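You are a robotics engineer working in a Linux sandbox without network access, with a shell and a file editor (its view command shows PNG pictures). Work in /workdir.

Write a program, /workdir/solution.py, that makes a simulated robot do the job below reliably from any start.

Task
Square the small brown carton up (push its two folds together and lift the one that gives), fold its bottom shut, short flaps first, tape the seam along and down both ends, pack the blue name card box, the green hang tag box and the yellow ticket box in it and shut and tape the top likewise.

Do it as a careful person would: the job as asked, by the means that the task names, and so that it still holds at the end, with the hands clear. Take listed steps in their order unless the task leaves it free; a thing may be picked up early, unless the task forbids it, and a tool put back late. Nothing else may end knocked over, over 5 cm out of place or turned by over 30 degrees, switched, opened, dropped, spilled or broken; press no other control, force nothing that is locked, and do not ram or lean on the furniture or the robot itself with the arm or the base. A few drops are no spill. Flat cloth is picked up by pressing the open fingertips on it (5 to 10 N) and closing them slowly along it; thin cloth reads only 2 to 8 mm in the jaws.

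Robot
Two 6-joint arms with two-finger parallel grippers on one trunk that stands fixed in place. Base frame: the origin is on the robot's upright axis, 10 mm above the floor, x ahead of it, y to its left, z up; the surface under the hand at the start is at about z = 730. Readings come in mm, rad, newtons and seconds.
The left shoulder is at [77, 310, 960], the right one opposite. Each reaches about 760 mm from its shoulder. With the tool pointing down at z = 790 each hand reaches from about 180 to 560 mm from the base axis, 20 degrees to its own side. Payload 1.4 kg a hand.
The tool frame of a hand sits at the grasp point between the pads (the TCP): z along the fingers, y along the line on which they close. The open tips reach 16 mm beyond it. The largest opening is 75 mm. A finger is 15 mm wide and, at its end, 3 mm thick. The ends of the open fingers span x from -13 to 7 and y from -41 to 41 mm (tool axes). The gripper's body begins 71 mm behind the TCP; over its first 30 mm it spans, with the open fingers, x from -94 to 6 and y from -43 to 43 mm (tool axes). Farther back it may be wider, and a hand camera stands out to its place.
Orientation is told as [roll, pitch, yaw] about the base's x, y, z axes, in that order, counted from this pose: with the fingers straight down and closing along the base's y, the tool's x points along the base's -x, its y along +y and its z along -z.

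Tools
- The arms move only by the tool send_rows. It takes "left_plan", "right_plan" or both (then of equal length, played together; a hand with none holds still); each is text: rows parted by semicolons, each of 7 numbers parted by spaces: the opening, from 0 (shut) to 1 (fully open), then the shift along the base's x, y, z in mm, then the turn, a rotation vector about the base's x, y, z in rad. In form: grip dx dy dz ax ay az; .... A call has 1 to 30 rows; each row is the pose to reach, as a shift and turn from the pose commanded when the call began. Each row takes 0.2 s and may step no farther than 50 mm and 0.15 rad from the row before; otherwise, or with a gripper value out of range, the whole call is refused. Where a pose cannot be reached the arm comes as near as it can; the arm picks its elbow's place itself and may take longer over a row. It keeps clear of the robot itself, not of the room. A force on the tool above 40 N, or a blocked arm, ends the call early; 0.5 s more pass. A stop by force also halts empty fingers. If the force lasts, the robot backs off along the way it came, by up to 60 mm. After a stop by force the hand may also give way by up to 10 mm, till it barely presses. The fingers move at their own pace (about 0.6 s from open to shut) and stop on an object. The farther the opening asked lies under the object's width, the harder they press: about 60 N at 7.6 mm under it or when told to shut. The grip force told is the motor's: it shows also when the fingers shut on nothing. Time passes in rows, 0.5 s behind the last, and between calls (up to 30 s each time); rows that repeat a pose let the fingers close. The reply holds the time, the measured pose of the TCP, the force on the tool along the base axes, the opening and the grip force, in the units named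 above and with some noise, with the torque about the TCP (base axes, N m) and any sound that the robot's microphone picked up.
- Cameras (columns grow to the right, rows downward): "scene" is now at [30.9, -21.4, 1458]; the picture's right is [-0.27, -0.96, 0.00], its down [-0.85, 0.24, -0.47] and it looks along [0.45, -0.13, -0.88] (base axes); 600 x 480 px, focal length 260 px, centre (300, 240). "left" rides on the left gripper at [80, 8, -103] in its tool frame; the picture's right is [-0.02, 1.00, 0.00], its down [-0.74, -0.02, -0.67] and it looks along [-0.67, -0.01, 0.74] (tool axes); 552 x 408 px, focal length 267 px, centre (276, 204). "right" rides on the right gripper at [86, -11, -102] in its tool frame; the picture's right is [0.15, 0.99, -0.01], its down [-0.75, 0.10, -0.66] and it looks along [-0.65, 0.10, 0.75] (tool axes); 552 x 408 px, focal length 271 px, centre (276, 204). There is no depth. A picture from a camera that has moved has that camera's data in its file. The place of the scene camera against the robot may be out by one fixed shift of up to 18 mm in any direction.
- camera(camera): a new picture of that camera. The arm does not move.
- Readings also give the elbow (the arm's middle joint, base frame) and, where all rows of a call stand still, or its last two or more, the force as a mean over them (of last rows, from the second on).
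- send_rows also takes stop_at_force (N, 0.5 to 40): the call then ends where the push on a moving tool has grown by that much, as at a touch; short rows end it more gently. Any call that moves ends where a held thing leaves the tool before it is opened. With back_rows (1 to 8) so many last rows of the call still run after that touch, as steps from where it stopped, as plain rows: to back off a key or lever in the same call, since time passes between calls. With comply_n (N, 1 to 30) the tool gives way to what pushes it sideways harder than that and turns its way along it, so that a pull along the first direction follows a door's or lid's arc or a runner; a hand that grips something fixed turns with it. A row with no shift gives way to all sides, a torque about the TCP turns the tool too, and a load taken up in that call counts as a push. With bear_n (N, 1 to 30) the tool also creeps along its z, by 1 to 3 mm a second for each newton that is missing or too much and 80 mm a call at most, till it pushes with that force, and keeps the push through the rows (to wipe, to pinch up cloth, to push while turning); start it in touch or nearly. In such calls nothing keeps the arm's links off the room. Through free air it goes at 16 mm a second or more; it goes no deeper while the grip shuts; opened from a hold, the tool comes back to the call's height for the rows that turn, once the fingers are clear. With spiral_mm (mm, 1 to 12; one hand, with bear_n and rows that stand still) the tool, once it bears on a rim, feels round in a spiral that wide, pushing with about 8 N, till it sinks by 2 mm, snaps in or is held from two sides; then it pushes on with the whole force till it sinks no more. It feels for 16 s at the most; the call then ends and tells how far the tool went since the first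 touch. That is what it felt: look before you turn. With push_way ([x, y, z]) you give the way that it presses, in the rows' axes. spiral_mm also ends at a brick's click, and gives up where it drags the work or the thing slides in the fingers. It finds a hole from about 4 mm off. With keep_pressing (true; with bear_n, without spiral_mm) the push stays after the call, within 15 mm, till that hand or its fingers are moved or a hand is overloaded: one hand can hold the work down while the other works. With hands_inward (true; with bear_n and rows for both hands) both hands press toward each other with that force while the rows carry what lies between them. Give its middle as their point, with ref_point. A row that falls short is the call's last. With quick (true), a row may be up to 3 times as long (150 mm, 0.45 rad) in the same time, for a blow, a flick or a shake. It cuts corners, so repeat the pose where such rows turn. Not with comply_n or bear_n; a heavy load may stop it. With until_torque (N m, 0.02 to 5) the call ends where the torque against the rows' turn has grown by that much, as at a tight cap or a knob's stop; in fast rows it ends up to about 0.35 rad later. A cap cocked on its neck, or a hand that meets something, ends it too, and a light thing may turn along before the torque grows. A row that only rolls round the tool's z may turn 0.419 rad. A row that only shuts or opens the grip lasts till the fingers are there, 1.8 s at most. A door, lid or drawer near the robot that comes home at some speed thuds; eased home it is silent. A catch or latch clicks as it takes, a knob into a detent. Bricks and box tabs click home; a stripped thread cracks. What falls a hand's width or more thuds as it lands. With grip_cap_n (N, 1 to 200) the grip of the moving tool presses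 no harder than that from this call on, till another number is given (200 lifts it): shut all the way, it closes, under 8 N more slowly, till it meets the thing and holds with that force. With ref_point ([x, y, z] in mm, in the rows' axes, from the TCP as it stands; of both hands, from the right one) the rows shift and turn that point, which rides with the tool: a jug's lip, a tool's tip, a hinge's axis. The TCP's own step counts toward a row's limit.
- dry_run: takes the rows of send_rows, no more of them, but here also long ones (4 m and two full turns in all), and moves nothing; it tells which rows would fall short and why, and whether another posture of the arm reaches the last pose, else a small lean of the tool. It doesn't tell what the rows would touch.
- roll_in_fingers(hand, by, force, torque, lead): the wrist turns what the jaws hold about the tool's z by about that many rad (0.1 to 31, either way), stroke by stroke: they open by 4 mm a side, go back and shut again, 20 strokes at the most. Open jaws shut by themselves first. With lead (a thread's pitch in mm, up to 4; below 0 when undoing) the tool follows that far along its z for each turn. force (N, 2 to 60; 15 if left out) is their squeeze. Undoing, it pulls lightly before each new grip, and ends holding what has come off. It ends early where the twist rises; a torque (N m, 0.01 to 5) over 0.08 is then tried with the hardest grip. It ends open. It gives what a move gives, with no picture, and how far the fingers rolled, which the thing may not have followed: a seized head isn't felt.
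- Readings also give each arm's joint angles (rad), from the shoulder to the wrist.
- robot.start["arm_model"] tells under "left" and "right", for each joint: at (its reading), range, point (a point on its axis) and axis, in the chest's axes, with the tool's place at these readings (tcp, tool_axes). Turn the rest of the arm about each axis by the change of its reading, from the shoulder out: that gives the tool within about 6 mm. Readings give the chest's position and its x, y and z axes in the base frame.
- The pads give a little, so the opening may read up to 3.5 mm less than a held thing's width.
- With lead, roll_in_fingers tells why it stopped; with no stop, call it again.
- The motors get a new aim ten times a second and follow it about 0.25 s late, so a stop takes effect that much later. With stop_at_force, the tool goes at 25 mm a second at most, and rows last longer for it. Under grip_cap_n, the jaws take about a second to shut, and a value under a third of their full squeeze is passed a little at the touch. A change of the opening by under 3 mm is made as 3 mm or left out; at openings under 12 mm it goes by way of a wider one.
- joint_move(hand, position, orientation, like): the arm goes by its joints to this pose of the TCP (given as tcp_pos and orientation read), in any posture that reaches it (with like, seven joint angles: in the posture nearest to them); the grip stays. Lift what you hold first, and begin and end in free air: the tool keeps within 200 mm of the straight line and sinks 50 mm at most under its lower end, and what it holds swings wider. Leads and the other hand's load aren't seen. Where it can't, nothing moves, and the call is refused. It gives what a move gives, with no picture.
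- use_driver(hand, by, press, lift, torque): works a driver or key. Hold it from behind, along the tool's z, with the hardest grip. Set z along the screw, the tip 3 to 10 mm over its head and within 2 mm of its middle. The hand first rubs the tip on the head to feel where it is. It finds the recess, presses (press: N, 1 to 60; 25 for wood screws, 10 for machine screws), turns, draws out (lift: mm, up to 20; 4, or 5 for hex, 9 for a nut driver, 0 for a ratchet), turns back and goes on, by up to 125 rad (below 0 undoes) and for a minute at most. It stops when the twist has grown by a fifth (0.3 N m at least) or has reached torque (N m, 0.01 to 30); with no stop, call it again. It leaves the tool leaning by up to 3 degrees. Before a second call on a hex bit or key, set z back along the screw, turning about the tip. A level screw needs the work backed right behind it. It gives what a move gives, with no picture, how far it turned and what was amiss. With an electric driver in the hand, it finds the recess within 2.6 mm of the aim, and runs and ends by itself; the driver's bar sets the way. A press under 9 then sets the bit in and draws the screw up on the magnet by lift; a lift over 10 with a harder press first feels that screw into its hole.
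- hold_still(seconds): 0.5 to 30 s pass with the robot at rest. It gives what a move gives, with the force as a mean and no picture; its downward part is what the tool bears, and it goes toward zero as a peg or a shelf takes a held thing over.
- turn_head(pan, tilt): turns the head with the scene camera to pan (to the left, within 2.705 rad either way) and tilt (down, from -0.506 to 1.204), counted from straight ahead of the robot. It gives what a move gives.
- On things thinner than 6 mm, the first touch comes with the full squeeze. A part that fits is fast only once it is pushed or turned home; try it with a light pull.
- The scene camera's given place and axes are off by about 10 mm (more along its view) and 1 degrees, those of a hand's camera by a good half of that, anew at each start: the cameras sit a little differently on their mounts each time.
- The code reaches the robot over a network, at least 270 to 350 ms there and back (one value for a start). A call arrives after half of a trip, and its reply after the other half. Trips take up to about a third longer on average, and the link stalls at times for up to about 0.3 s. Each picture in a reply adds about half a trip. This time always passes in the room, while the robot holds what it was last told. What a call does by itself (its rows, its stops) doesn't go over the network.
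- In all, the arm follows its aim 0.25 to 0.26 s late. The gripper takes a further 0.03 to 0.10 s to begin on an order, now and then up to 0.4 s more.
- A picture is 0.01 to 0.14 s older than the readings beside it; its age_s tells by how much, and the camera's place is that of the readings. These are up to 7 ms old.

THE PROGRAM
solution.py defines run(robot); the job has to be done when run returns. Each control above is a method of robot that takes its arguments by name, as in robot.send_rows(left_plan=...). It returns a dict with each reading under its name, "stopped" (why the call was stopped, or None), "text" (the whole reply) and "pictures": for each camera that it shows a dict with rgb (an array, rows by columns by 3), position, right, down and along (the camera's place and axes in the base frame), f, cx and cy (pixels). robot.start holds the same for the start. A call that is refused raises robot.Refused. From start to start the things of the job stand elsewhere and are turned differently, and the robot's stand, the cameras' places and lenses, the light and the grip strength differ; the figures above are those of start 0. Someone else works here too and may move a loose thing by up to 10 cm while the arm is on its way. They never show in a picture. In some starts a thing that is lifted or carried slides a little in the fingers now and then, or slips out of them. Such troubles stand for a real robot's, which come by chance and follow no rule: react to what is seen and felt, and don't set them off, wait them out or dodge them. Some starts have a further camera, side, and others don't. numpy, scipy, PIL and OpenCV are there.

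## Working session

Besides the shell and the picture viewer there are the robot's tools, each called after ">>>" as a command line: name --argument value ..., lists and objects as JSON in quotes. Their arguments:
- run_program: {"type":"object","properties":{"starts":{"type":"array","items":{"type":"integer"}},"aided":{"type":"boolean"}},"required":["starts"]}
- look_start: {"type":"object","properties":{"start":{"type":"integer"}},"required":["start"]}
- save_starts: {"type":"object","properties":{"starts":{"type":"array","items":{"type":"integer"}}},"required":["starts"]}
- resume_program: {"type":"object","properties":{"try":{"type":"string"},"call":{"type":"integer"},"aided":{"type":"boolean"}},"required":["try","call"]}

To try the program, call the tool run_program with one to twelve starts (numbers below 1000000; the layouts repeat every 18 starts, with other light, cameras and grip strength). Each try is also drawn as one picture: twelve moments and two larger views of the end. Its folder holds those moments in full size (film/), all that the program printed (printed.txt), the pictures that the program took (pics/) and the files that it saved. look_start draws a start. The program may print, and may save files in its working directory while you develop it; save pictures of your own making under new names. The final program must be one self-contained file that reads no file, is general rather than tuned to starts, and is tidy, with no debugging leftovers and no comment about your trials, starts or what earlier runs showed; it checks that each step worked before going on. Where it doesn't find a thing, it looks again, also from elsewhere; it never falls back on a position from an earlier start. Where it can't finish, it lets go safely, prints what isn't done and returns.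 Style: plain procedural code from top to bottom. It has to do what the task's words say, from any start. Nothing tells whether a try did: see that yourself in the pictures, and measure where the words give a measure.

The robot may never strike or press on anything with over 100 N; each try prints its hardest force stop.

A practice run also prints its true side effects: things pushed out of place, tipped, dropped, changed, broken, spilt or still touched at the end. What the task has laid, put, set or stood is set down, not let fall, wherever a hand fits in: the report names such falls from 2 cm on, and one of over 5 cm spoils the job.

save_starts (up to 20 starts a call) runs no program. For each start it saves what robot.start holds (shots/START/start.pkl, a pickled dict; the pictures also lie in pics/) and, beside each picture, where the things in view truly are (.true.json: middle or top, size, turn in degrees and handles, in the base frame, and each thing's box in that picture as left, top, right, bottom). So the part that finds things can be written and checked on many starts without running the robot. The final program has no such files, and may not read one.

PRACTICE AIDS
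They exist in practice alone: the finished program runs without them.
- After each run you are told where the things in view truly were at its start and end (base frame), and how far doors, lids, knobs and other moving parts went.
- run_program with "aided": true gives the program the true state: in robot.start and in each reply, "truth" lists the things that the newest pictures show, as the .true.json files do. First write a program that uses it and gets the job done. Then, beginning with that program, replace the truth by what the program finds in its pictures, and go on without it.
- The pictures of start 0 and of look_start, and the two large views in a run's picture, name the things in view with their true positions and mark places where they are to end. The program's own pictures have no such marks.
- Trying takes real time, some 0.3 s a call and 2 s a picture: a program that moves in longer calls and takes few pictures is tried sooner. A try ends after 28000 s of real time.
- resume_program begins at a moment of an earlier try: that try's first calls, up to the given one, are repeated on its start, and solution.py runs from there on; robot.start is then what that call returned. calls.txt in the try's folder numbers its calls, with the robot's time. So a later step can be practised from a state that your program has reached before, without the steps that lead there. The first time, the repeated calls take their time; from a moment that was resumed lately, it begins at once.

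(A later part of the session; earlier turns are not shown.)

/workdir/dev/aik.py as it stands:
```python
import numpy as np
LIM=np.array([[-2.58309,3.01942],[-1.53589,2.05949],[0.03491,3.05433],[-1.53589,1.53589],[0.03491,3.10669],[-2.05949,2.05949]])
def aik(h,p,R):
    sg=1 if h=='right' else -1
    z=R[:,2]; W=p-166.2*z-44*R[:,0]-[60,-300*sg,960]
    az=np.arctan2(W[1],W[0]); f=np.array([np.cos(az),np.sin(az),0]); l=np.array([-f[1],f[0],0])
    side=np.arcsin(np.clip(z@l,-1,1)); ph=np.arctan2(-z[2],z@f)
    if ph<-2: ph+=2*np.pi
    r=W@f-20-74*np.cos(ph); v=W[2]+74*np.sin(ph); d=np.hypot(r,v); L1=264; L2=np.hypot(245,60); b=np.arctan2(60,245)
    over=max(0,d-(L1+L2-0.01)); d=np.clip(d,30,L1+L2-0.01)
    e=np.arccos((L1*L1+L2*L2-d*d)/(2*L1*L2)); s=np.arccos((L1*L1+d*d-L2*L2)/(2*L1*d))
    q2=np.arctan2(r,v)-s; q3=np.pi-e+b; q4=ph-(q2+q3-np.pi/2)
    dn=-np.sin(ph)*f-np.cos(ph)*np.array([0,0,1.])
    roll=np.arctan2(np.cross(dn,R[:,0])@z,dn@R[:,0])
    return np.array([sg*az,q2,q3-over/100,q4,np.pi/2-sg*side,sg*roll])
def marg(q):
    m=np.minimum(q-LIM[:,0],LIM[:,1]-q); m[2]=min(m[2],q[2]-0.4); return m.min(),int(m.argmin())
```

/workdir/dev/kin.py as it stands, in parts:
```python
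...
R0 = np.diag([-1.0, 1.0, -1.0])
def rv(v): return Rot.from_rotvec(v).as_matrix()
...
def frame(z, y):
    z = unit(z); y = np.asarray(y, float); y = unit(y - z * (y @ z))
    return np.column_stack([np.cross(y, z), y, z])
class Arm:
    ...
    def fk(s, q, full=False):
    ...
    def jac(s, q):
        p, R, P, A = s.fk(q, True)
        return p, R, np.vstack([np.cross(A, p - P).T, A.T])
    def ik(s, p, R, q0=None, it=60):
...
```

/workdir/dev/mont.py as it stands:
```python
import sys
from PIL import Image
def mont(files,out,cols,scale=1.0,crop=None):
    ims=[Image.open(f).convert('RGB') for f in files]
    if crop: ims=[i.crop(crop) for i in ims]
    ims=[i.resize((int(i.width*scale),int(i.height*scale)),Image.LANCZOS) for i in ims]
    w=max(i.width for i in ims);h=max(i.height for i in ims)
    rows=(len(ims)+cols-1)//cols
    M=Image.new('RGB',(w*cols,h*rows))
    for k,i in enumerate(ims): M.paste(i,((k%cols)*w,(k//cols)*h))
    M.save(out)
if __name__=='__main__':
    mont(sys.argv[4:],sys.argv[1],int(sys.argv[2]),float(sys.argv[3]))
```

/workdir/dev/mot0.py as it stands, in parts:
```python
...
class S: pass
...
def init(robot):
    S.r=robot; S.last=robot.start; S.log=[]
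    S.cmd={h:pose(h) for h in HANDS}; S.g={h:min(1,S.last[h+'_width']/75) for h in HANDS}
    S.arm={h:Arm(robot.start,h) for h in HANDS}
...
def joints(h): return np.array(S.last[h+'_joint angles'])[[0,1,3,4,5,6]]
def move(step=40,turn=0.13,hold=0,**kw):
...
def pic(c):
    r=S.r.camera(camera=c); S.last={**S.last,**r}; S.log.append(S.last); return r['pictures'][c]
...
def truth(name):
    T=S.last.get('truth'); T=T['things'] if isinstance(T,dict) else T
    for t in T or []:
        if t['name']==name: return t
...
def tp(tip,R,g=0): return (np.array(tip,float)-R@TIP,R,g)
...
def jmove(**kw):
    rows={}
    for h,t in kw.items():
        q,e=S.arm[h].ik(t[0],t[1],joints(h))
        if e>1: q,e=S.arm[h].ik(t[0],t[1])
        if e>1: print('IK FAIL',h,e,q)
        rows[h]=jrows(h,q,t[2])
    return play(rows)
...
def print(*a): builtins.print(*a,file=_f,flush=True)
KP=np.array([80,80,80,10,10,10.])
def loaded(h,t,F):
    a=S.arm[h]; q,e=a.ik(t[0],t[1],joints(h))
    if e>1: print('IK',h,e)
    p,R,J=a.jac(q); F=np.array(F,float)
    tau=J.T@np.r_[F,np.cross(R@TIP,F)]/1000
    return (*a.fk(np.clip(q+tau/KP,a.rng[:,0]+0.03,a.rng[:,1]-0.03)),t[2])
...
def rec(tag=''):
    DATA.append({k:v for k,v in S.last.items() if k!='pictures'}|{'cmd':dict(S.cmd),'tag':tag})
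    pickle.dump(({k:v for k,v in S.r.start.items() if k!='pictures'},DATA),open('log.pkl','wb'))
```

View /workdir/dev/m1.png

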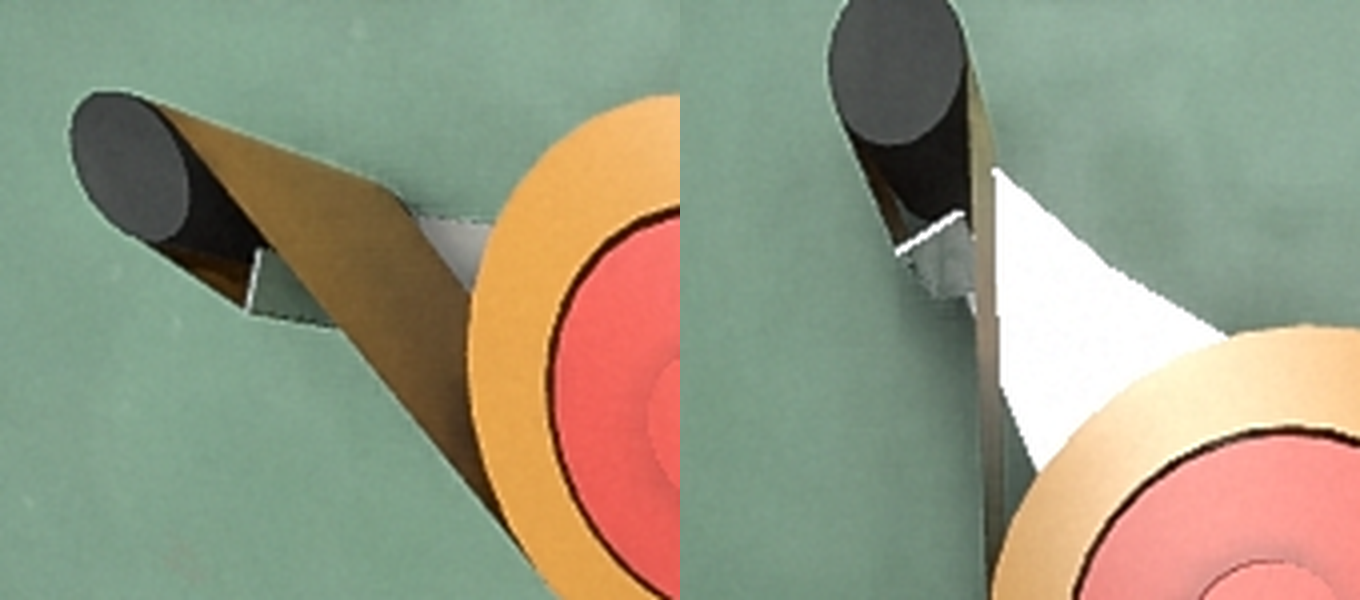

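```bash
cd /workdir; cat > dev/e4.py <<'E'
def Rz(a): return rv([0,0,a])
def run(robot):
    init(robot)
    jmove(left=(np.array([260,460,1010.]),R0,0),right=(np.array([200,-300,1010.]),R0,1))
    robot.turn_head(pan=-0.5,tilt=1.05); pic('scene')
    g=truth('tape gun'); c=truth('small brown carton'); print(g,c,[t['name'] for t in (S.last['truth']['things'] if isinstance(S.last['truth'],dict) else S.last['truth'])])
    zt=732; G=Rz(np.radians(34)); gp=np.array([365,-610,zt+29.])
    th=np.radians(22); gx=-62; TG=frame([np.sin(th),0,-np.cos(th)],[0,-1,0]); pg=np.array([gx,-17,0.])
    p=gp+G@pg; R=G@TG
    bias=[np.zeros(6)]; a=S.arm['right']
    def cmd(p,R,g,F=(0,0,0),at=None):
        q,e=a.ik(p,R,aik('right',p,R))
        if e>1: print('IK',e,q)
        _,_,J=a.jac(q); F=np.array(F,float)
        tau=J.T@np.r_[F,np.cross((p if at is None else at)-p,F)]/1000
        return (*a.fk(np.clip(q+bias[0]+tau/KP,a.rng[:,0]+0.03,a.rng[:,1]-0.03)),g),q
    def settle(p,R,g):
        for k in range(2):
            t,q=cmd(p,R,g); bias[0]+=0.8*(q-joints('right')); move(right=cmd(p,R,g)[0]); rec()
        print('bias',bias[0]*1000)
    jmove(right=(p+100*Z,R,1)); settle(p+100*Z,R,1); pic('right')
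    move(right=cmd(p,R,1)[0],step=15); settle(p,R,1); pic('right')
    move(right=cmd(p,R,0)[0]); print(S.last['text']); pic('right')
    move(right=cmd(p+160*Z,R,0)[0],step=15); settle(p+160*Z,R,0); pic('right'); pic('scene')
    def tr(tag):
        T=S.last['truth']; T=T['things'] if isinstance(T,dict) else T
        print('##',tag,[t for t in T if 'tape' in t['name'] or t['name']=='small brown carton'],[l for l in S.last['text'].split('\n') if 'sound' in l.lower() or 'heard' in l.lower()],S.last['right_width'],S.last['right_moment']); rec(tag)
    tr('lifted')
    cy=np.radians(c['yaw']); u=np.array([np.cos(cy),np.sin(cy),0]); cc=np.array(c['centre']); cc[2]=zt+9; t=-u
    def gun(s,z,pit,F=(0,0,0)):
        pit=np.radians(pit); X=-t*np.cos(pit)-Z*np.sin(pit); Y=-t*np.sin(pit)+Z*np.cos(pit); G=np.column_stack([X,Y,np.cross(X,Y)])
        ro=cc+u*200+t*s+Z*(z+12); return ro+G@(pg-[141.5,-50.5,0]),G@TG,0,F,ro
    RL=frame(u*0.6-Z*0.8,np.cross(Z,u)); RL=frame(-Z,Rz(-0.9)@[0,1,0])
    jmove(right=cmd(*gun(0,70,70))[0],left=tp(cc-85*u+60*Z,RL)); settle(*gun(0,70,70)[:3]); pic('scene'); pic('right'); tr('above')
    move(left=loaded('left',tp(cc-85*u,RL),-8*Z),step=8); pic('left')
    def st(tag,*a_,step=6,pics=('left',)):
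        move(right=cmd(*gun(*a_))[0],step=step,turn=0.06); tr(tag)
        for k in pics: pic(k)
    move(right=cmd(*gun(0,25,70))[0],step=8); settle(*gun(0,25,70)[:3]); tr('near')
    st('press',0,0,70,-4*Z)
    st('roll30',30,0,70,-4*Z)
    st('roll70',70,0,70,-4*Z,pics=('scene','right'))
    st('lift',70,50,70,pics=('scene','right','left'))
    st('lift2',110,50,70,pics=('scene','right'))
    st('down',130,0,70,-4*Z,pics=('scene','right'))
    for pit in (100,125,140,155): st('pit%d'%pit,140,0,pit,-3*Z,step=15,pics=('right',))
    st('up',150,60,155,pics=('scene','right','left'))
    st('up2',60,120,90,step=20,pics=('scene','right','left'))
E
cat dev/kin.py dev/aik.py dev/mot0.py dev/e4.py > solution.py
```

```text
(no output)
```

>>> run_program --starts '[30]' --aided true

```text
start 30: the program crashed; ended at 26 s after 18 calls; force stops 0; side effects: order gun is still touched; picture: runs/013_start30/film.png
truly, at the start (base frame, mm): blue name card box middle [439.0, -74.0, 749.0], turned 99.0 degrees; small brown carton inside top [398.0, -257.0, 806.0], turned -97.0 degrees; green hang tag box middle [573.0, 32.0, 749.0], turned -12.0 degrees; yellow ticket box middle [445.0, 60.0, 749.0], turned 146.0 degrees; small brown carton left bottom flap middle [365.0, -213.0, 740.0], turned to 0.0 degrees (shut 90.0, open 0.0); small brown carton front bottom flap middle [356.0, -252.0, 734.0], turned to 0.0 degrees (shut 90.0, open 0.0); small brown carton back bottom flap middle [339.0, -391.0, 743.0], turned to 0.0 degrees (shut 90.0, open 0.0); small brown carton left wall middle [442.0, -223.0, 740.0], turned to 2.0 degrees (shut 90.0, open 0.0); small brown carton back wall middle [419.0, -401.0, 743.0], turned to 178.0 degrees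 (shut 90.0, open 0.0); small brown carton left top flap middle [519.0, -232.0, 740.0], turned to 0.0 degrees (shut 90.0, open 0.0); small brown carton front top flap middle [517.0, -273.0, 734.0], turned to 0.0 degrees (shut 90.0, open 0.0); small brown carton back top flap middle [500.0, -411.0, 743.0], turned to 0.0 degrees (shut 90.0, open 0.0); red tape gun middle [365.0, -610.0, 761.0], turned 34.0 degrees
truly, at the end (base frame, mm): blue name card box middle [439.0, -74.0, 749.0], turned 99.0 degrees; small brown carton inside top [398.0, -257.0, 806.0], turned -97.0 degrees; green hang tag box middle [573.0, 32.0, 749.0], turned -12.0 degrees; yellow ticket box middle [445.0, 60.0, 749.0], turned 146.0 degrees; red tape gun middle [360.0, -612.0, 921.0], turned 36.0 degrees; small brown carton right bottom flap middle [337.0, -431.0, 737.0], turned to -0.0 degrees (shut 90.0, open 0.0); small brown carton back bottom flap middle [339.0, -391.0, 743.0], turned to 0.0 degrees (shut 90.0, open 0.0); small brown carton back wall middle [419.0, -401.0, 743.0], turned to 178.0 degrees (shut 90.0, open 0.0); small brown carton back top flap middle [500.0, -411.0, 743.0], turned to 0.0 degrees (shut 90.0, open 0.0)
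truly, parts that move: small brown carton left bottom flap turns from 90 (shut) to 0 (open) degrees: 0 at the start, 0 to 0 on the way, 0 at the end; small brown carton front bottom flap turns from 90 (shut) to 0 (open) degrees: 0 at the start, 0 to 0 on the way, 0 at the end; small brown carton back bottom flap turns from 90 (shut) to 0 (open) degrees: 0 at the start, 0 to 0 on the way, 0 at the end; small brown carton left wall turns from 90 (shut) to 0 (open) degrees: 2 at the start, 2 to 2 on the way, 2 at the end; small brown carton back wall turns from 90 (shut) to 0 (open) degrees: 178 at the start, 178 to 178 on the way, 178 at the end; small brown carton left top flap turns from 90 (shut) to 0 (open) degrees: 0 at the start, 0 to 0 on the way, 0 at the end; small brown carton front top flap turns from 90 (shut) to 0 (open) degrees: 0 at the start, 0 to 0 on the way, 0 at the end; small brown carton back top flap turns from 90 (shut) to 0 (open) degrees: 0 at the start, 0 to 0 on the way, 0 at the end
Traceback (most recent call last):
  File "solution.py", line 201, in run
    cy=np.radians(c['yaw']); u=np.array([np.cos(cy),np.sin(cy),0]); cc=np.array(c['centre']); cc[2]=zt+9; t=-u
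                  ~^^^^^^^
TypeError: 'NoneType' object is not subscriptable
```

```bash
cd /workdir; cat runs/013_start30/out.txt | cut -c1-400; sed -i "s/    cy=np.radians(c\['yaw'\])/    c={'yaw':-97,'centre':[436.5,-262.5,0]}; cy=np.radians(c['yaw'])/" dev/e4.py; cat dev/kin.py dev/aik.py dev/mot0.py dev/e4.py > solution.py
```

```text
left at [ 263.6  461.4 1009.6] err [ 3.61  1.4  -0.4 ] [ 0.8  -0.28  0.4 ] F [1.6, 0.1, 1.2] q [-0.57  0.08  1.62  1.43  1.58 -0.57]
right at [ 203.7 -298.9 1011. ] err [3.7 1.1 1. ] [ 0.29 -0.29  0.  ] F [1.0, 0.7, 1.1] q [ 0.   -0.32  1.97  1.49  1.57  0.  ]
None None ['blue name card box', 'small brown carton inside', 'green hang tag box', 'yellow ticket box', 'small brown carton back bottom flap', 'small brown carton front bottom flap', 'small brown carton left bottom flap', 'small brown carton back wall', 'small brown carton left wall', 'small brown carton back top flap', 'small brown carton front top flap', 'small brown carton left top flap', 'red
right at [ 321.9 -654.9  863.8] err [-1.21  3.87  2.8 ] [-0.22  0.61  0.88] F [-1.9, 4.3, 0.7] q [-1.16  0.81  1.25  1.15  1.21  1.36]
right at [ 323.2 -657.7  862.6] err [-0.54  4.25  4.34] [-0.45  0.51  0.65] F [0.5, 2.6, 0.9] q [-1.17  0.82  1.25  1.14  1.2   1.37]
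right at [ 323.1 -658.1  860.4] err [-0.62  4.72  3.34] [-0.33  0.84  0.69] F [-1.5, 4.7, -0.1] q [-1.17  0.83  1.25  1.14  1.2   1.37]
bias [ -6.19  18.54 -12.45  -7.06 -11.87   4.34]
right at [ 324.5 -664.7  764.3] err [ 1.19 -2.85  7.57] [-1.22  0.45  0.47] F [-0.3, 1.7, 0.7] q [-1.17  1.    1.33  0.87  1.2   1.37]
right at [ 323.2 -658.2  759.1] err [ 1.31 -1.56  5.25] [-1.19  0.19  0.47] F [-0.2, 1.2, 0.8] q [-1.17  1.    1.36  0.85  1.19  1.37]
right at [ 322.4 -658.4  759.3] err [ 0.75 -1.83  4.21] [-1.24  0.1   0.29] F [-0.3, -0.2, 0.5] q [-1.17  1.    1.36  0.85  1.19  1.37]
bias [ -5.18  18.15  -1.43   0.56 -12.54   1.47]
right at [ 322.7 -657.2  760.1] err [ 1.05 -0.63  5.01] [-0.6  -0.29  0.01] F [-0.7, 0.3, 1.3] q [-1.17  1.    1.36  0.86  1.18  1.37]
time_s: 19.4
left_tcp_pos: [263.6, 461.4, 1009.6]
left_orientation: [0.014, -0.005, 0.007]
left_force: [1.6, 0.8, 1.3]
left_mean force: [1.42, 0.84, 0.66]
left_moment: [0.06, -0.02, 0.03]
left_width: 0.0
left_grasp_force: 40.5
left_joint angles: [-0.574, 0.086, 0.0, 1.62, 1.426, 1.58, -0.567]
left_elbow: [96.0, 323.0, 1223.0]
right_tcp_pos: [322.7, -657.2, 760.1]
right_orientation: [-0.004, 0.398, -2.557]
right_force: [-0.7, 0.3, 1.3]
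right_mean force: [-0.79, 1.66, 2.0]
right_moment: [-0.01, 0.2, 0.02]
right_width: 21.8
right_grasp_force: 54.0
right_joint angles: [-1.171, 1.002, 0.0, 1.361, 0.86, 1.18, 1.368]
right_elbow: [153.8, -522.9, 1101.9]
right joints allow a turn about the tool's z of: [0.524, -3.491]
chest position: [0.2, -0.2, 960.0]
chest axes: [[1.0, 0.0, 0.0], [0.0, 1.0, 0.0], [0.0, 0.0, 1.0]]
head pan, tilt: [-0.499, 1.051]
right at [ 316.8 -659.9  886.3] err [ -5.91  -0.81 -28.82] [0.03 3.33 0.39] F [-0.8, -0.5, -5.5] q [-1.17  0.83  1.12  1.3   1.24  1.37]
right at [ 317.5 -660.2  913.4] err [ -9.55  -3.47 -29.55] [-0.96  4.71  0.24] F [0.0, 1.0, -6.4] q [-1.17  0.78  1.1   1.33  1.23  1.37]
right at [ 320.9 -660.2  923.1] err [-10.07  -4.89 -26.28] [-1.38  4.91  0.65] F [1.1, -1.2, -4.2] q [-1.17  0.78  1.07  1.36  1.21  1.36]
bias [ -3.36 -22.64 -43.35  51.1  -74.81  -5.39]
## lifted [{'name': 'red tape gun', 'centre': [360.0, -612.0, 921.0], 'size': [307.0, 125.0, 58.0], 'yaw': 36.0, 'tilt': 5, 'foot_top_z': [881.0, 960.0], 'handles': [[295.0, -681.0, 925.0]]}] [] 21.8 [-0.29, 0.34, 0.02]
```

>>> run_program --starts '[30]' --aided true

```text
start 30: the program ran to its end; ended at 88 s after 61 calls; force stops 0; side effects: order gun is still touched; picture: runs/014_start30/film.png
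truly, at the start (base frame, mm): blue name card box middle [439.0, -74.0, 749.0], turned 99.0 degrees; small brown carton inside top [398.0, -257.0, 806.0], turned -97.0 degrees; green hang tag box middle [573.0, 32.0, 749.0], turned -12.0 degrees; yellow ticket box middle [445.0, 60.0, 749.0], turned 146.0 degrees; small brown carton left bottom flap middle [365.0, -213.0, 740.0], turned to 0.0 degrees (shut 90.0, open 0.0); small brown carton front bottom flap middle [356.0, -252.0, 734.0], turned to 0.0 degrees (shut 90.0, open 0.0); small brown carton back bottom flap middle [339.0, -391.0, 743.0], turned to 0.0 degrees (shut 90.0, open 0.0); small brown carton left wall middle [442.0, -223.0, 740.0], turned to 2.0 degrees (shut 90.0, open 0.0); small brown carton back wall middle [419.0, -401.0, 743.0], turned to 178.0 degrees (shut 90.0, open 0.0); small brown carton left top flap middle [519.0, -232.0, 740.0], turned to 0.0 degrees (shut 90.0, open 0.0); small brown carton front top flap middle [517.0, -273.0, 734.0], turned to 0.0 degrees (shut 90.0, open 0.0); small brown carton back top flap middle [500.0, -411.0, 743.0], turned to 0.0 degrees (shut 90.0, open 0.0); red tape gun middle [365.0, -610.0, 761.0], turned 34.0 degrees
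truly, at the end (base frame, mm): blue name card box middle [439.0, -74.0, 749.0], turned 99.0 degrees; small brown carton inside top [398.0, -257.0, 806.0], turned -97.0 degrees; green hang tag box middle [573.0, 32.0, 749.0], turned -12.0 degrees; yellow ticket box middle [445.0, 60.0, 749.0], turned 146.0 degrees; red tape gun middle [410.0, -465.0, 1001.0], turned -43.0 degrees; small brown carton left bottom flap middle [365.0, -213.0, 740.0], turned to 0.0 degrees (shut 90.0, open 0.0); small brown carton left wall middle [442.0, -223.0, 740.0], turned to 2.0 degrees (shut 90.0, open 0.0); small brown carton front bottom flap middle [356.0, -252.0, 734.0], turned to 0.0 degrees (shut 90.0, open 0.0); small brown carton left top flap middle [519.0, -232.0, 740.0], turned to 0.0 degrees (shut 90.0, open 0.0); small brown carton front top flap middle [518.0, -273.0, 734.0], turned to 0.0 degrees (shut 90.0, open 0.0); small brown carton back bottom flap middle [339.0, -391.0, 743.0], turned to 0.0 degrees (shut 90.0, open 0.0); small brown carton back wall middle [419.0, -401.0, 743.0], turned to 178.0 degrees (shut 90.0, open 0.0); small brown carton back top flap middle [500.0, -411.0, 743.0], turned to 0.0 degrees (shut 90.0, open 0.0); leaflet middle [703.0, -302.0, 865.0], turned -92.0 degrees
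truly, parts that move: small brown carton left bottom flap turns from 90 (shut) to 0 (open) degrees: 0 at the start, 0 to 0 on the way, 0 at the end; small brown carton front bottom flap turns from 90 (shut) to 0 (open) degrees: 0 at the start, 0 to 0 on the way, 0 at the end; small brown carton back bottom flap turns from 90 (shut) to 0 (open) degrees: 0 at the start, 0 to 0 on the way, 0 at the end; small brown carton left wall turns from 90 (shut) to 0 (open) degrees: 2 at the start, 2 to 2 on the way, 2 at the end; small brown carton back wall turns from 90 (shut) to 0 (open) degrees: 178 at the start, 178 to 178 on the way, 178 at the end; small brown carton left top flap turns from 90 (shut) to 0 (open) degrees: 0 at the start, 0 to 0 on the way, 0 at the end; small brown carton front top flap turns from 90 (shut) to 0 (open) degrees: 0 at the start, 0 to 0 on the way, 0 at the end; small brown carton back top flap turns from 90 (shut) to 0 (open) degrees: 0 at the start, 0 to 0 on the way, 0 at the end
```

```bash
cd /workdir; sed -n '/lifted/,$p' runs/014_start30/out.txt | cut -c1-330; ls runs/014_start30/pics/*.png | xargs -n1 basename | tr '\n' ' '
```

```text
## lifted [{'name': 'red tape gun', 'centre': [361.0, -611.0, 916.0], 'size': [307.0, 125.0, 58.0], 'yaw': 36.0, 'tilt': 4, 'foot_top_z': [881.0, 952.0], 'handles': [[296.0, -681.0, 919.0]]}] [] 21.8 [-0.36, 0.28, -0.01]
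IK FAIL left 117.21297235371102 [ 0.89  1.51  0.03  1.54  1.57 -0.01]
right at [ 407.3 -406.2 1007.4] err [-11.59   5.04 -35.56] [ 4.33  7.12 -0.2 ] F [1.7, -0.8, -3.0] q [-0.32 -0.39  2.4   0.03  1.44 -0.36]
left at [374.4 -88.2 802.7] err [ 1.69 -1.75  5.03] [-0.58 -0.16 -0.45] F [-0.4, 0.6, 0.6] q [ 0.89  1.32  0.4   1.35  1.57 -0.02]
right at [ 413.3 -419.  1019.1] err [-10.85   4.98 -40.44] [ 4.52  7.51 -0.14] F [1.3, -0.1, -4.8] q [-0.31 -0.39  2.42 -0.07  1.51 -0.38]
right at [ 415.1 -420.3 1021.8] err [-10.9    6.57 -43.33] [5.09 7.78 0.14] F [-0.3, -0.5, -5.0] q [-0.31 -0.39  2.43 -0.09  1.52 -0.38]
bias [  6.26 -31.66 -13.61 -96.2   11.4  -31.08]
## above [{'name': 'red tape gun', 'centre': [404.0, -466.0, 971.0], 'size': [307.0, 125.0, 58.0], 'yaw': -88.0, 'tilt': 93, 'foot_top_z': [805.0, 1138.0], 'handles': [[405.0, -415.0, 1052.0]]}] [] 21.8 [0.27, -0.02, 0.02]
IK left 114.78925637957109
left at [369.4 -83.7 750.8] err [ 2.73 -4.76 29.26] [-1.28 -0.82 -0.23] F [0.0, 0.4, 7.5] q [ 0.89  1.42  0.43  1.28  1.57 -0.01]
right at [ 415.7 -420.9  985. ] err [-12.34   6.61 -34.93] [4.35 6.97 0.23] F [-0.2, -0.2, -2.4] q [-0.31 -0.34  2.56 -0.3   1.52 -0.39]
right at [ 416.6 -422.2  982.5] err [-12.2    6.87 -33.34] [4.46 6.64 0.4 ] F [-0.4, 0.2, -1.8] q [-0.31 -0.32  2.57 -0.32  1.52 -0.39]
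right at [ 416.7 -423.3  980.5] err [-12.11   6.55 -33.72] [4.26 6.63 0.17] F [0.0, -1.2, -2.3] q [-0.3  -0.32  2.57 -0.33  1.53 -0.39]
bias [   5.48  -12.68   -7.98 -113.     20.81  -34.37]
## near [{'name': 'red tape gun', 'centre': [406.0, -470.0, 931.0], 'size': [307.0, 125.0, 58.0], 'yaw': -87.0, 'tilt': 94, 'foot_top_z': [764.0, 1099.0], 'handles': [[406.0, -418.0, 1011.0]]}] [] 21.8 [0.28, -0.03, 0.04]
right at [ 414.3 -422.9  951.9] err [-1.83  0.99 -1.83] [ 1.37  0.7  -0.17] F [0.1, -1.0, 1.0] q [-0.31 -0.25  2.64 -0.45  1.53 -0.39]
## press [{'name': 'red tape gun', 'centre': [403.0, -469.0, 903.0], 'size': [307.0, 125.0, 58.0], 'yaw': -89.0, 'tilt': 93, 'foot_top_z': [737.0, 1070.0], 'handles': [[404.0, -417.0, 983.0]]}] [] 21.8 [0.11, 0.12, -0.02]
right at [ 419.  -397.3  951.1] err [-1.26 -3.47 -3.61] [-0.48  1.57 -0.07] F [-0.5, -2.2, -0.2] q [-0.18 -0.26  2.65 -0.45  1.66 -0.38]
## roll30 [{'name': 'small brown carton', 'centre': [437.0, -262.0, 738.0], 'size': [220.0, 91.0, 4.0], 'yaw': -97.0, 'tilt': 2, 'foot_top_z': [732.0, 744.0]}, {'name': 'red tape gun', 'centre': [408.0, -446.0, 904.0], 'size': [307.0, 125.0, 58.0], 'yaw': -90.0, 'tilt': 92, 'foot_top_z': [737.0, 1070.0], 'handles': [[409.0, -392
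right at [ 423.5 -356.   953.4] err [-2.51 -2.46 -2.85] [-0.99  1.2   0.21] F [-1.4, -1.3, 0.9] q [-0.01 -0.26  2.65 -0.46  1.81 -0.32]
## roll70 [{'name': 'small brown carton', 'centre': [437.0, -262.0, 738.0], 'size': [220.0, 91.0, 4.0], 'yaw': -97.0, 'tilt': 2, 'foot_top_z': [732.0, 744.0]}, {'name': 'red tape gun', 'centre': [414.0, -404.0, 905.0], 'size': [307.0, 125.0, 58.0], 'yaw': -88.0, 'tilt': 93, 'foot_top_z': [739.0, 1072.0], 'handles': [[414.0, -350
right at [ 423.8 -353.3  994.3] err [-13.56   3.1  -43.89] [1.87 7.75 0.14] F [0.2, -0.7, -5.2] q [-0.   -0.36  2.52 -0.21  1.81 -0.29]
## lift [{'name': 'small brown carton', 'centre': [437.0, -262.0, 734.0], 'size': [220.0, 91.0, 4.0], 'yaw': -97.0, 'tilt': 0, 'foot_top_z': [732.0, 736.0]}, {'name': 'red tape gun', 'centre': [414.0, -398.0, 944.0], 'size': [307.0, 125.0, 58.0], 'yaw': -89.0, 'tilt': 93, 'foot_top_z': [777.0, 1111.0], 'handles': [[415.0, -347.0
right at [ 429.  -314.4 1002.4] err [-13.23   0.1  -34.57] [0.41 6.42 0.76] F [-1.5, -0.6, -5.7] q [ 0.15 -0.34  2.5  -0.21  1.95 -0.24]
## lift2 [{'name': 'red tape gun', 'centre': [421.0, -359.0, 951.0], 'size': [307.0, 125.0, 58.0], 'yaw': -85.0, 'tilt': 94, 'foot_top_z': [784.0, 1119.0], 'handles': [[419.0, -307.0, 1031.0]]}] [] 21.8 [0.21, -0.04, -0.03]
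right at [ 433.5 -292.8  958.3] err [-1.38 -0.35 -0.21] [0.04 0.73 0.21] F [0.3, -0.6, 1.5] q [ 0.24 -0.2   2.59 -0.43  2.03 -0.2 ]
## down [{'name': 'red tape gun', 'centre': [425.0, -337.0, 907.0], 'size': [307.0, 125.0, 58.0], 'yaw': -85.0, 'tilt': 94, 'foot_top_z': [740.0, 1075.0], 'handles': [[424.0, -286.0, 988.0]]}] [] 21.8 [0.0, 0.15, 0.04]
right at [ 425.8 -395.6  957.3] err [0.02 2.54 1.31] [ 0.94 -0.75 -0.17] F [-0.5, 1.2, -0.6] q [-0.38 -0.23  2.64 -0.51  1.29  0.03]
## pit100 [{'name': 'red tape gun', 'centre': [424.0, -411.0, 896.0], 'size': [307.0, 125.0, 58.0], 'yaw': 19.0, 'tilt': 98, 'foot_top_z': [736.0, 1055.0], 'handles': [[413.0, -398.0, 989.0]]}] [] 21.8 [0.19, -0.11, -0.05]
right at [ 423.9 -477.3  925.5] err [ 3.22  5.57 13.95] [ 3.25 -1.95 -0.02] F [-2.4, 1.5, 5.2] q [-0.77  0.18  2.52 -0.81  0.78  0.29]
## pit125 [{'name': 'red tape gun', 'centre': [426.0, -463.0, 863.0], 'size': [307.0, 125.0, 58.0], 'yaw': 64.0, 'tilt': 100, 'foot_top_z': [695.0, 1031.0], 'handles': [[407.0, -486.0, 954.0]]}] [] 21.8 [0.75, -0.05, 0.0]
right at [ 421.8 -514.1  888.7] err [ 3.48  4.93 20.58] [ 5.63 -1.15  0.35] F [-2.0, 1.3, 9.8] q [-0.9   0.5   2.39 -0.99  0.56  0.52]
## pit140 [{'name': 'red tape gun', 'centre': [423.0, -479.0, 832.0], 'size': [307.0, 125.0, 58.0], 'yaw': 72.0, 'tilt': 100, 'foot_top_z': [673.0, 991.0], 'handles': [[403.0, -526.0, 912.0]]}] [] 21.8 [1.23, -0.04, -0.08]
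right at [ 425.3 -546.4  879.2] err [ 9.18 -7.65 61.67] [ 1.42 -5.18  1.89] F [-1.6, 0.2, 24.3] q [-0.98  0.78  2.21 -1.34  0.4   0.86]
## pit155 [{'name': 'red tape gun', 'centre': [427.0, -500.0, 829.0], 'size': [307.0, 125.0, 58.0], 'yaw': 73.0, 'tilt': 105, 'foot_top_z': [681.0, 976.0], 'handles': [[403.0, -560.0, 899.0]]}] [] 22.0 [1.56, -0.04, 0.11]
right at [ 416.  -529.1  880.5] err [ 1.11 -8.82 -2.71] [-1.25 -0.08 -1.71] F [0.7, -1.1, -4.1] q [-0.96  0.64  2.31 -1.11  0.46  0.74]
## up [{'name': 'red tape gun', 'centre': [418.0, -485.0, 829.0], 'size': [307.0, 125.0, 58.0], 'yaw': 72.0, 'tilt': 101, 'foot_top_z': [682.0, 976.0], 'handles': [[395.0, -545.0, 899.0]]}] [] 21.8 [-0.16, 0.01, -0.04]
right at [ 416.3 -438.4 1062.5] err [-10.09   5.19 -45.19] [ 4.92  7.06 -0.38] F [-0.5, -0.8, -6.3] q [-0.49 -0.34  2.2   0.13  1.24 -0.16]
## up2 [{'name': 'small brown carton', 'centre': [437.0, -262.0, 734.0], 'size': [220.0, 91.0, 4.0], 'yaw': -97.0, 'tilt': 0, 'foot_top_z': [732.0, 736.0]}, {'name': 'red tape gun', 'centre': [410.0, -465.0, 1001.0], 'size': [307.0, 125.0, 58.0], 'yaw': -43.0, 'tilt': 95, 'foot_top_z': [842.0, 1160.0], 'handles': [[404.0, -441.0
000_left.png 000_right.png 000_scene.png 003_scene.png 008_right.png 013_right.png 015_right.png 020_right.png 021_scene.png 026_scene.png 027_right.png 029_left.png 036_left.png 038_left.png 041_scene.png 042_right.png 044_scene.png 045_right.png 046_left.png 048_scene.png 049_right.png 051_scene.png 052_right.png 054_right.png 057_right.png 059_right.png 061_right.png 064_scene.png 065_right.png 066_left.png 069_scene.png 070_right.png 071_left.png 
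```

```bash
cd /workdir; p=runs/014_start30/pics; python3 dev/mont.py dev/m1.png 4 0.68 $p/{027,042,045,049,052,054,057,059,061,065,070}_right.png $p/069_scene.png
```

```text
(no output)
```

View /workdir/dev/m1.png

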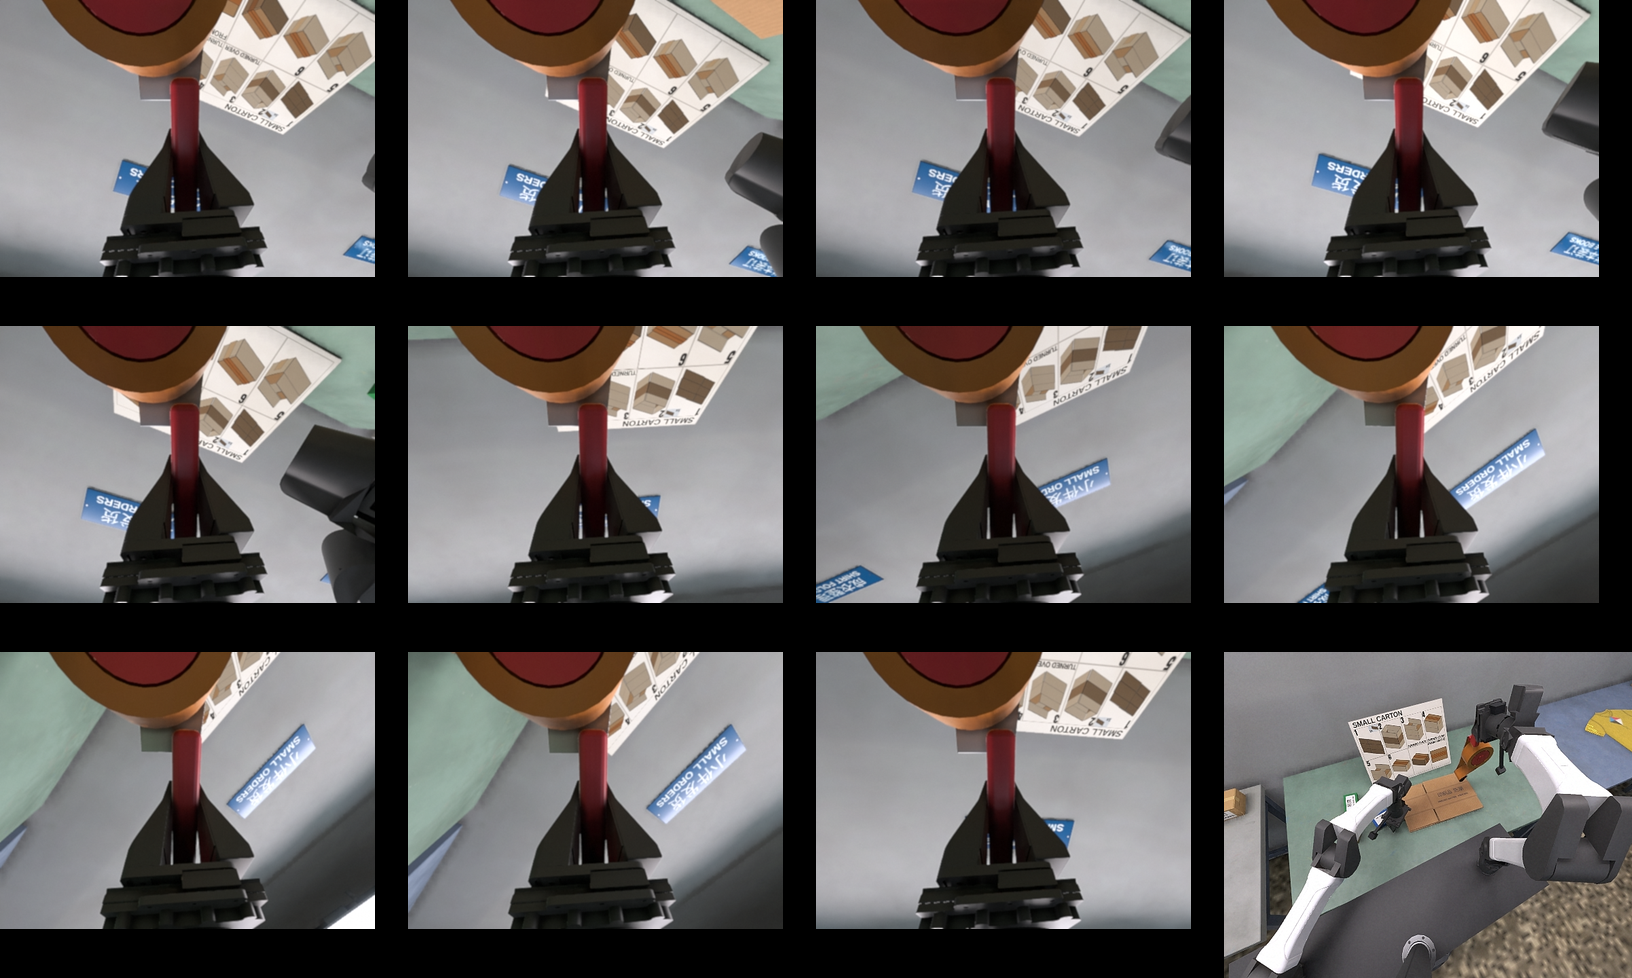

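```bash
cd /workdir
python3 - <<'E'
import sys; sys.path.insert(0,'dev')
from mont import mont
p='runs/014_start30/pics/'
mont([p+'%03d_scene.png'%i for i in (41,44,48,51,64,69)],'dev/m1.png',3,2.6,(230,110,420,290))
E
```

```text
(no output)
```

View /workdir/dev/m1.png

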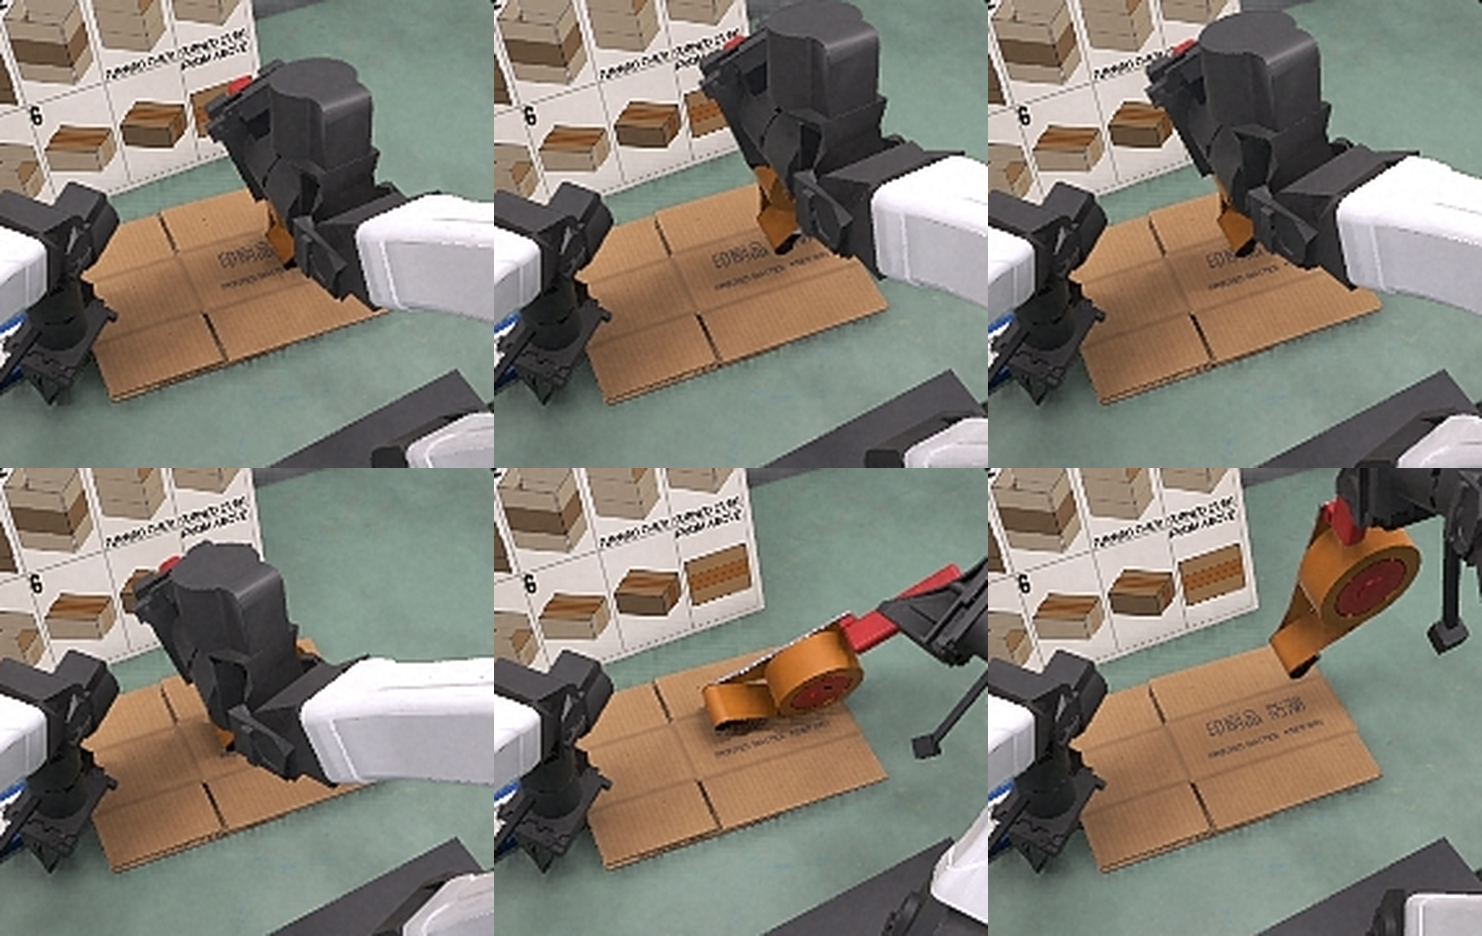

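```bash
cd /workdir
cat dev/fit3.py; cat dev/e3.py
```

```text
import sys,pickle; sys.path.insert(0,'dev')
runs=sys.argv[1:]; sys.argv=sys.argv[:1]
from fit1 import *
for run in runs:
  s,D=pickle.load(open(run+'/log.pkl','rb'))
  for h in ('left','right'):
    a=Arm(s,h); E=[];T=[];G=[];C=[];P=[]
    for d in D[2:]:
        q=np.array(d[h+'_joint angles'])[[0,1,3,4,5,6]]
        q,_=a.ik(np.array(d[h+'_tcp_pos']),rpy2R(d[h+'_orientation']),q)
        qc=a.ik(*d['cmd'][h],q)[0]; J=a.jac(q)[2]
        E.append(q-qc); T.append(J.T@np.r_[np.array(d[h+'_force'])/1000,d[h+'_moment']]); G.append(grav(a,q)); C.append(qc); P.append(-J[2]/1000)
    E,T,G,C,P=map(np.array,(E,T,G,C,P)); dq=np.sign(np.diff(C,axis=0,prepend=C[:1]))
    for j in range(6):
        A=np.c_[E[:,j],G[:,j],np.ones(len(E))]; x=np.linalg.lstsq(A,T[:,j],rcond=None)[0]
        B=np.c_[dq[:,j],G[:,j],np.ones(len(E))]; y=np.linalg.lstsq(B,E[:,j]*1000,rcond=None)[0]
        print(h,j,'tau=',x,'res %.2f of %.2f'%(np.std(A@x-T[:,j]),T[:,j].std()),' err(mrad)=',y,'res %.1f'%np.std(B@y-E[:,j]*1000),'G',G[:,j].mean().round(2))
def run(robot):
    init(robot)
    rng=np.random.default_rng(1); data=[]
    B={'right':truth('blue name card box'),'left':truth('yellow ticket box')}
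    park={'left':([380,300,950],R0,1),'right':([380,-300,950],R0,1)}
    jmove(**{h:(np.array(park[h][0],float),R0,1) for h in HANDS})
    for h in HANDS:
        b=B[h]; y=(b['yaw']+90)%180-90
        if h=='right' and y<-60: y+=180
        R=rv([0,0,np.radians(y)])@R0; c=np.array(b['centre'])
        jmove(**{h:(c+90*Z,R,1)}); move(**{h:(c+6*Z,R,1)},step=15); move(**{h:(c+6*Z,R,0)},hold=5,grip_cap_n=20)
        data.append({k:v for k,v in S.last.items() if k!='pictures'}|{'cmd':dict(S.cmd),'tag':'grip'+h})
        move(**{h:(c+120*Z,R,0)},step=20); jmove(**{h:(np.array(park[h][0],float),R0,0)})
    pic('left'); pic('right'); pic('scene')
    for i in range(70):
        rows={}
        for h,sg in (('left',1),('right',-1)):
            a=S.arm[h]
            while True:
                q=rng.uniform(a.rng[:,0]+0.15,a.rng[:,1]-0.15)
                if i%2: q=joints(h)+rng.normal(0,0.08,6)
                if a.margin(q)<0.1: continue
                p,R=a.fk(q)
                if not(300<p[0]<560 and 150<sg*p[1]<420 and 880<p[2]<1100 and R[2,2]<0.2): continue
                rr=jrows(h,q)
                if all(r[0][2]>870 and 270<r[0][0]<570 and sg*r[0][1]>130 for r in rr): break
            rows[h]=rr+[rr[-1]]*2
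        play(rows)
        data.append({k:v for k,v in S.last.items() if k!='pictures'}|{'cmd':dict(S.cmd),'tag':'m'})
    pickle.dump((robot.start,data),open('log.pkl','wb'))
```

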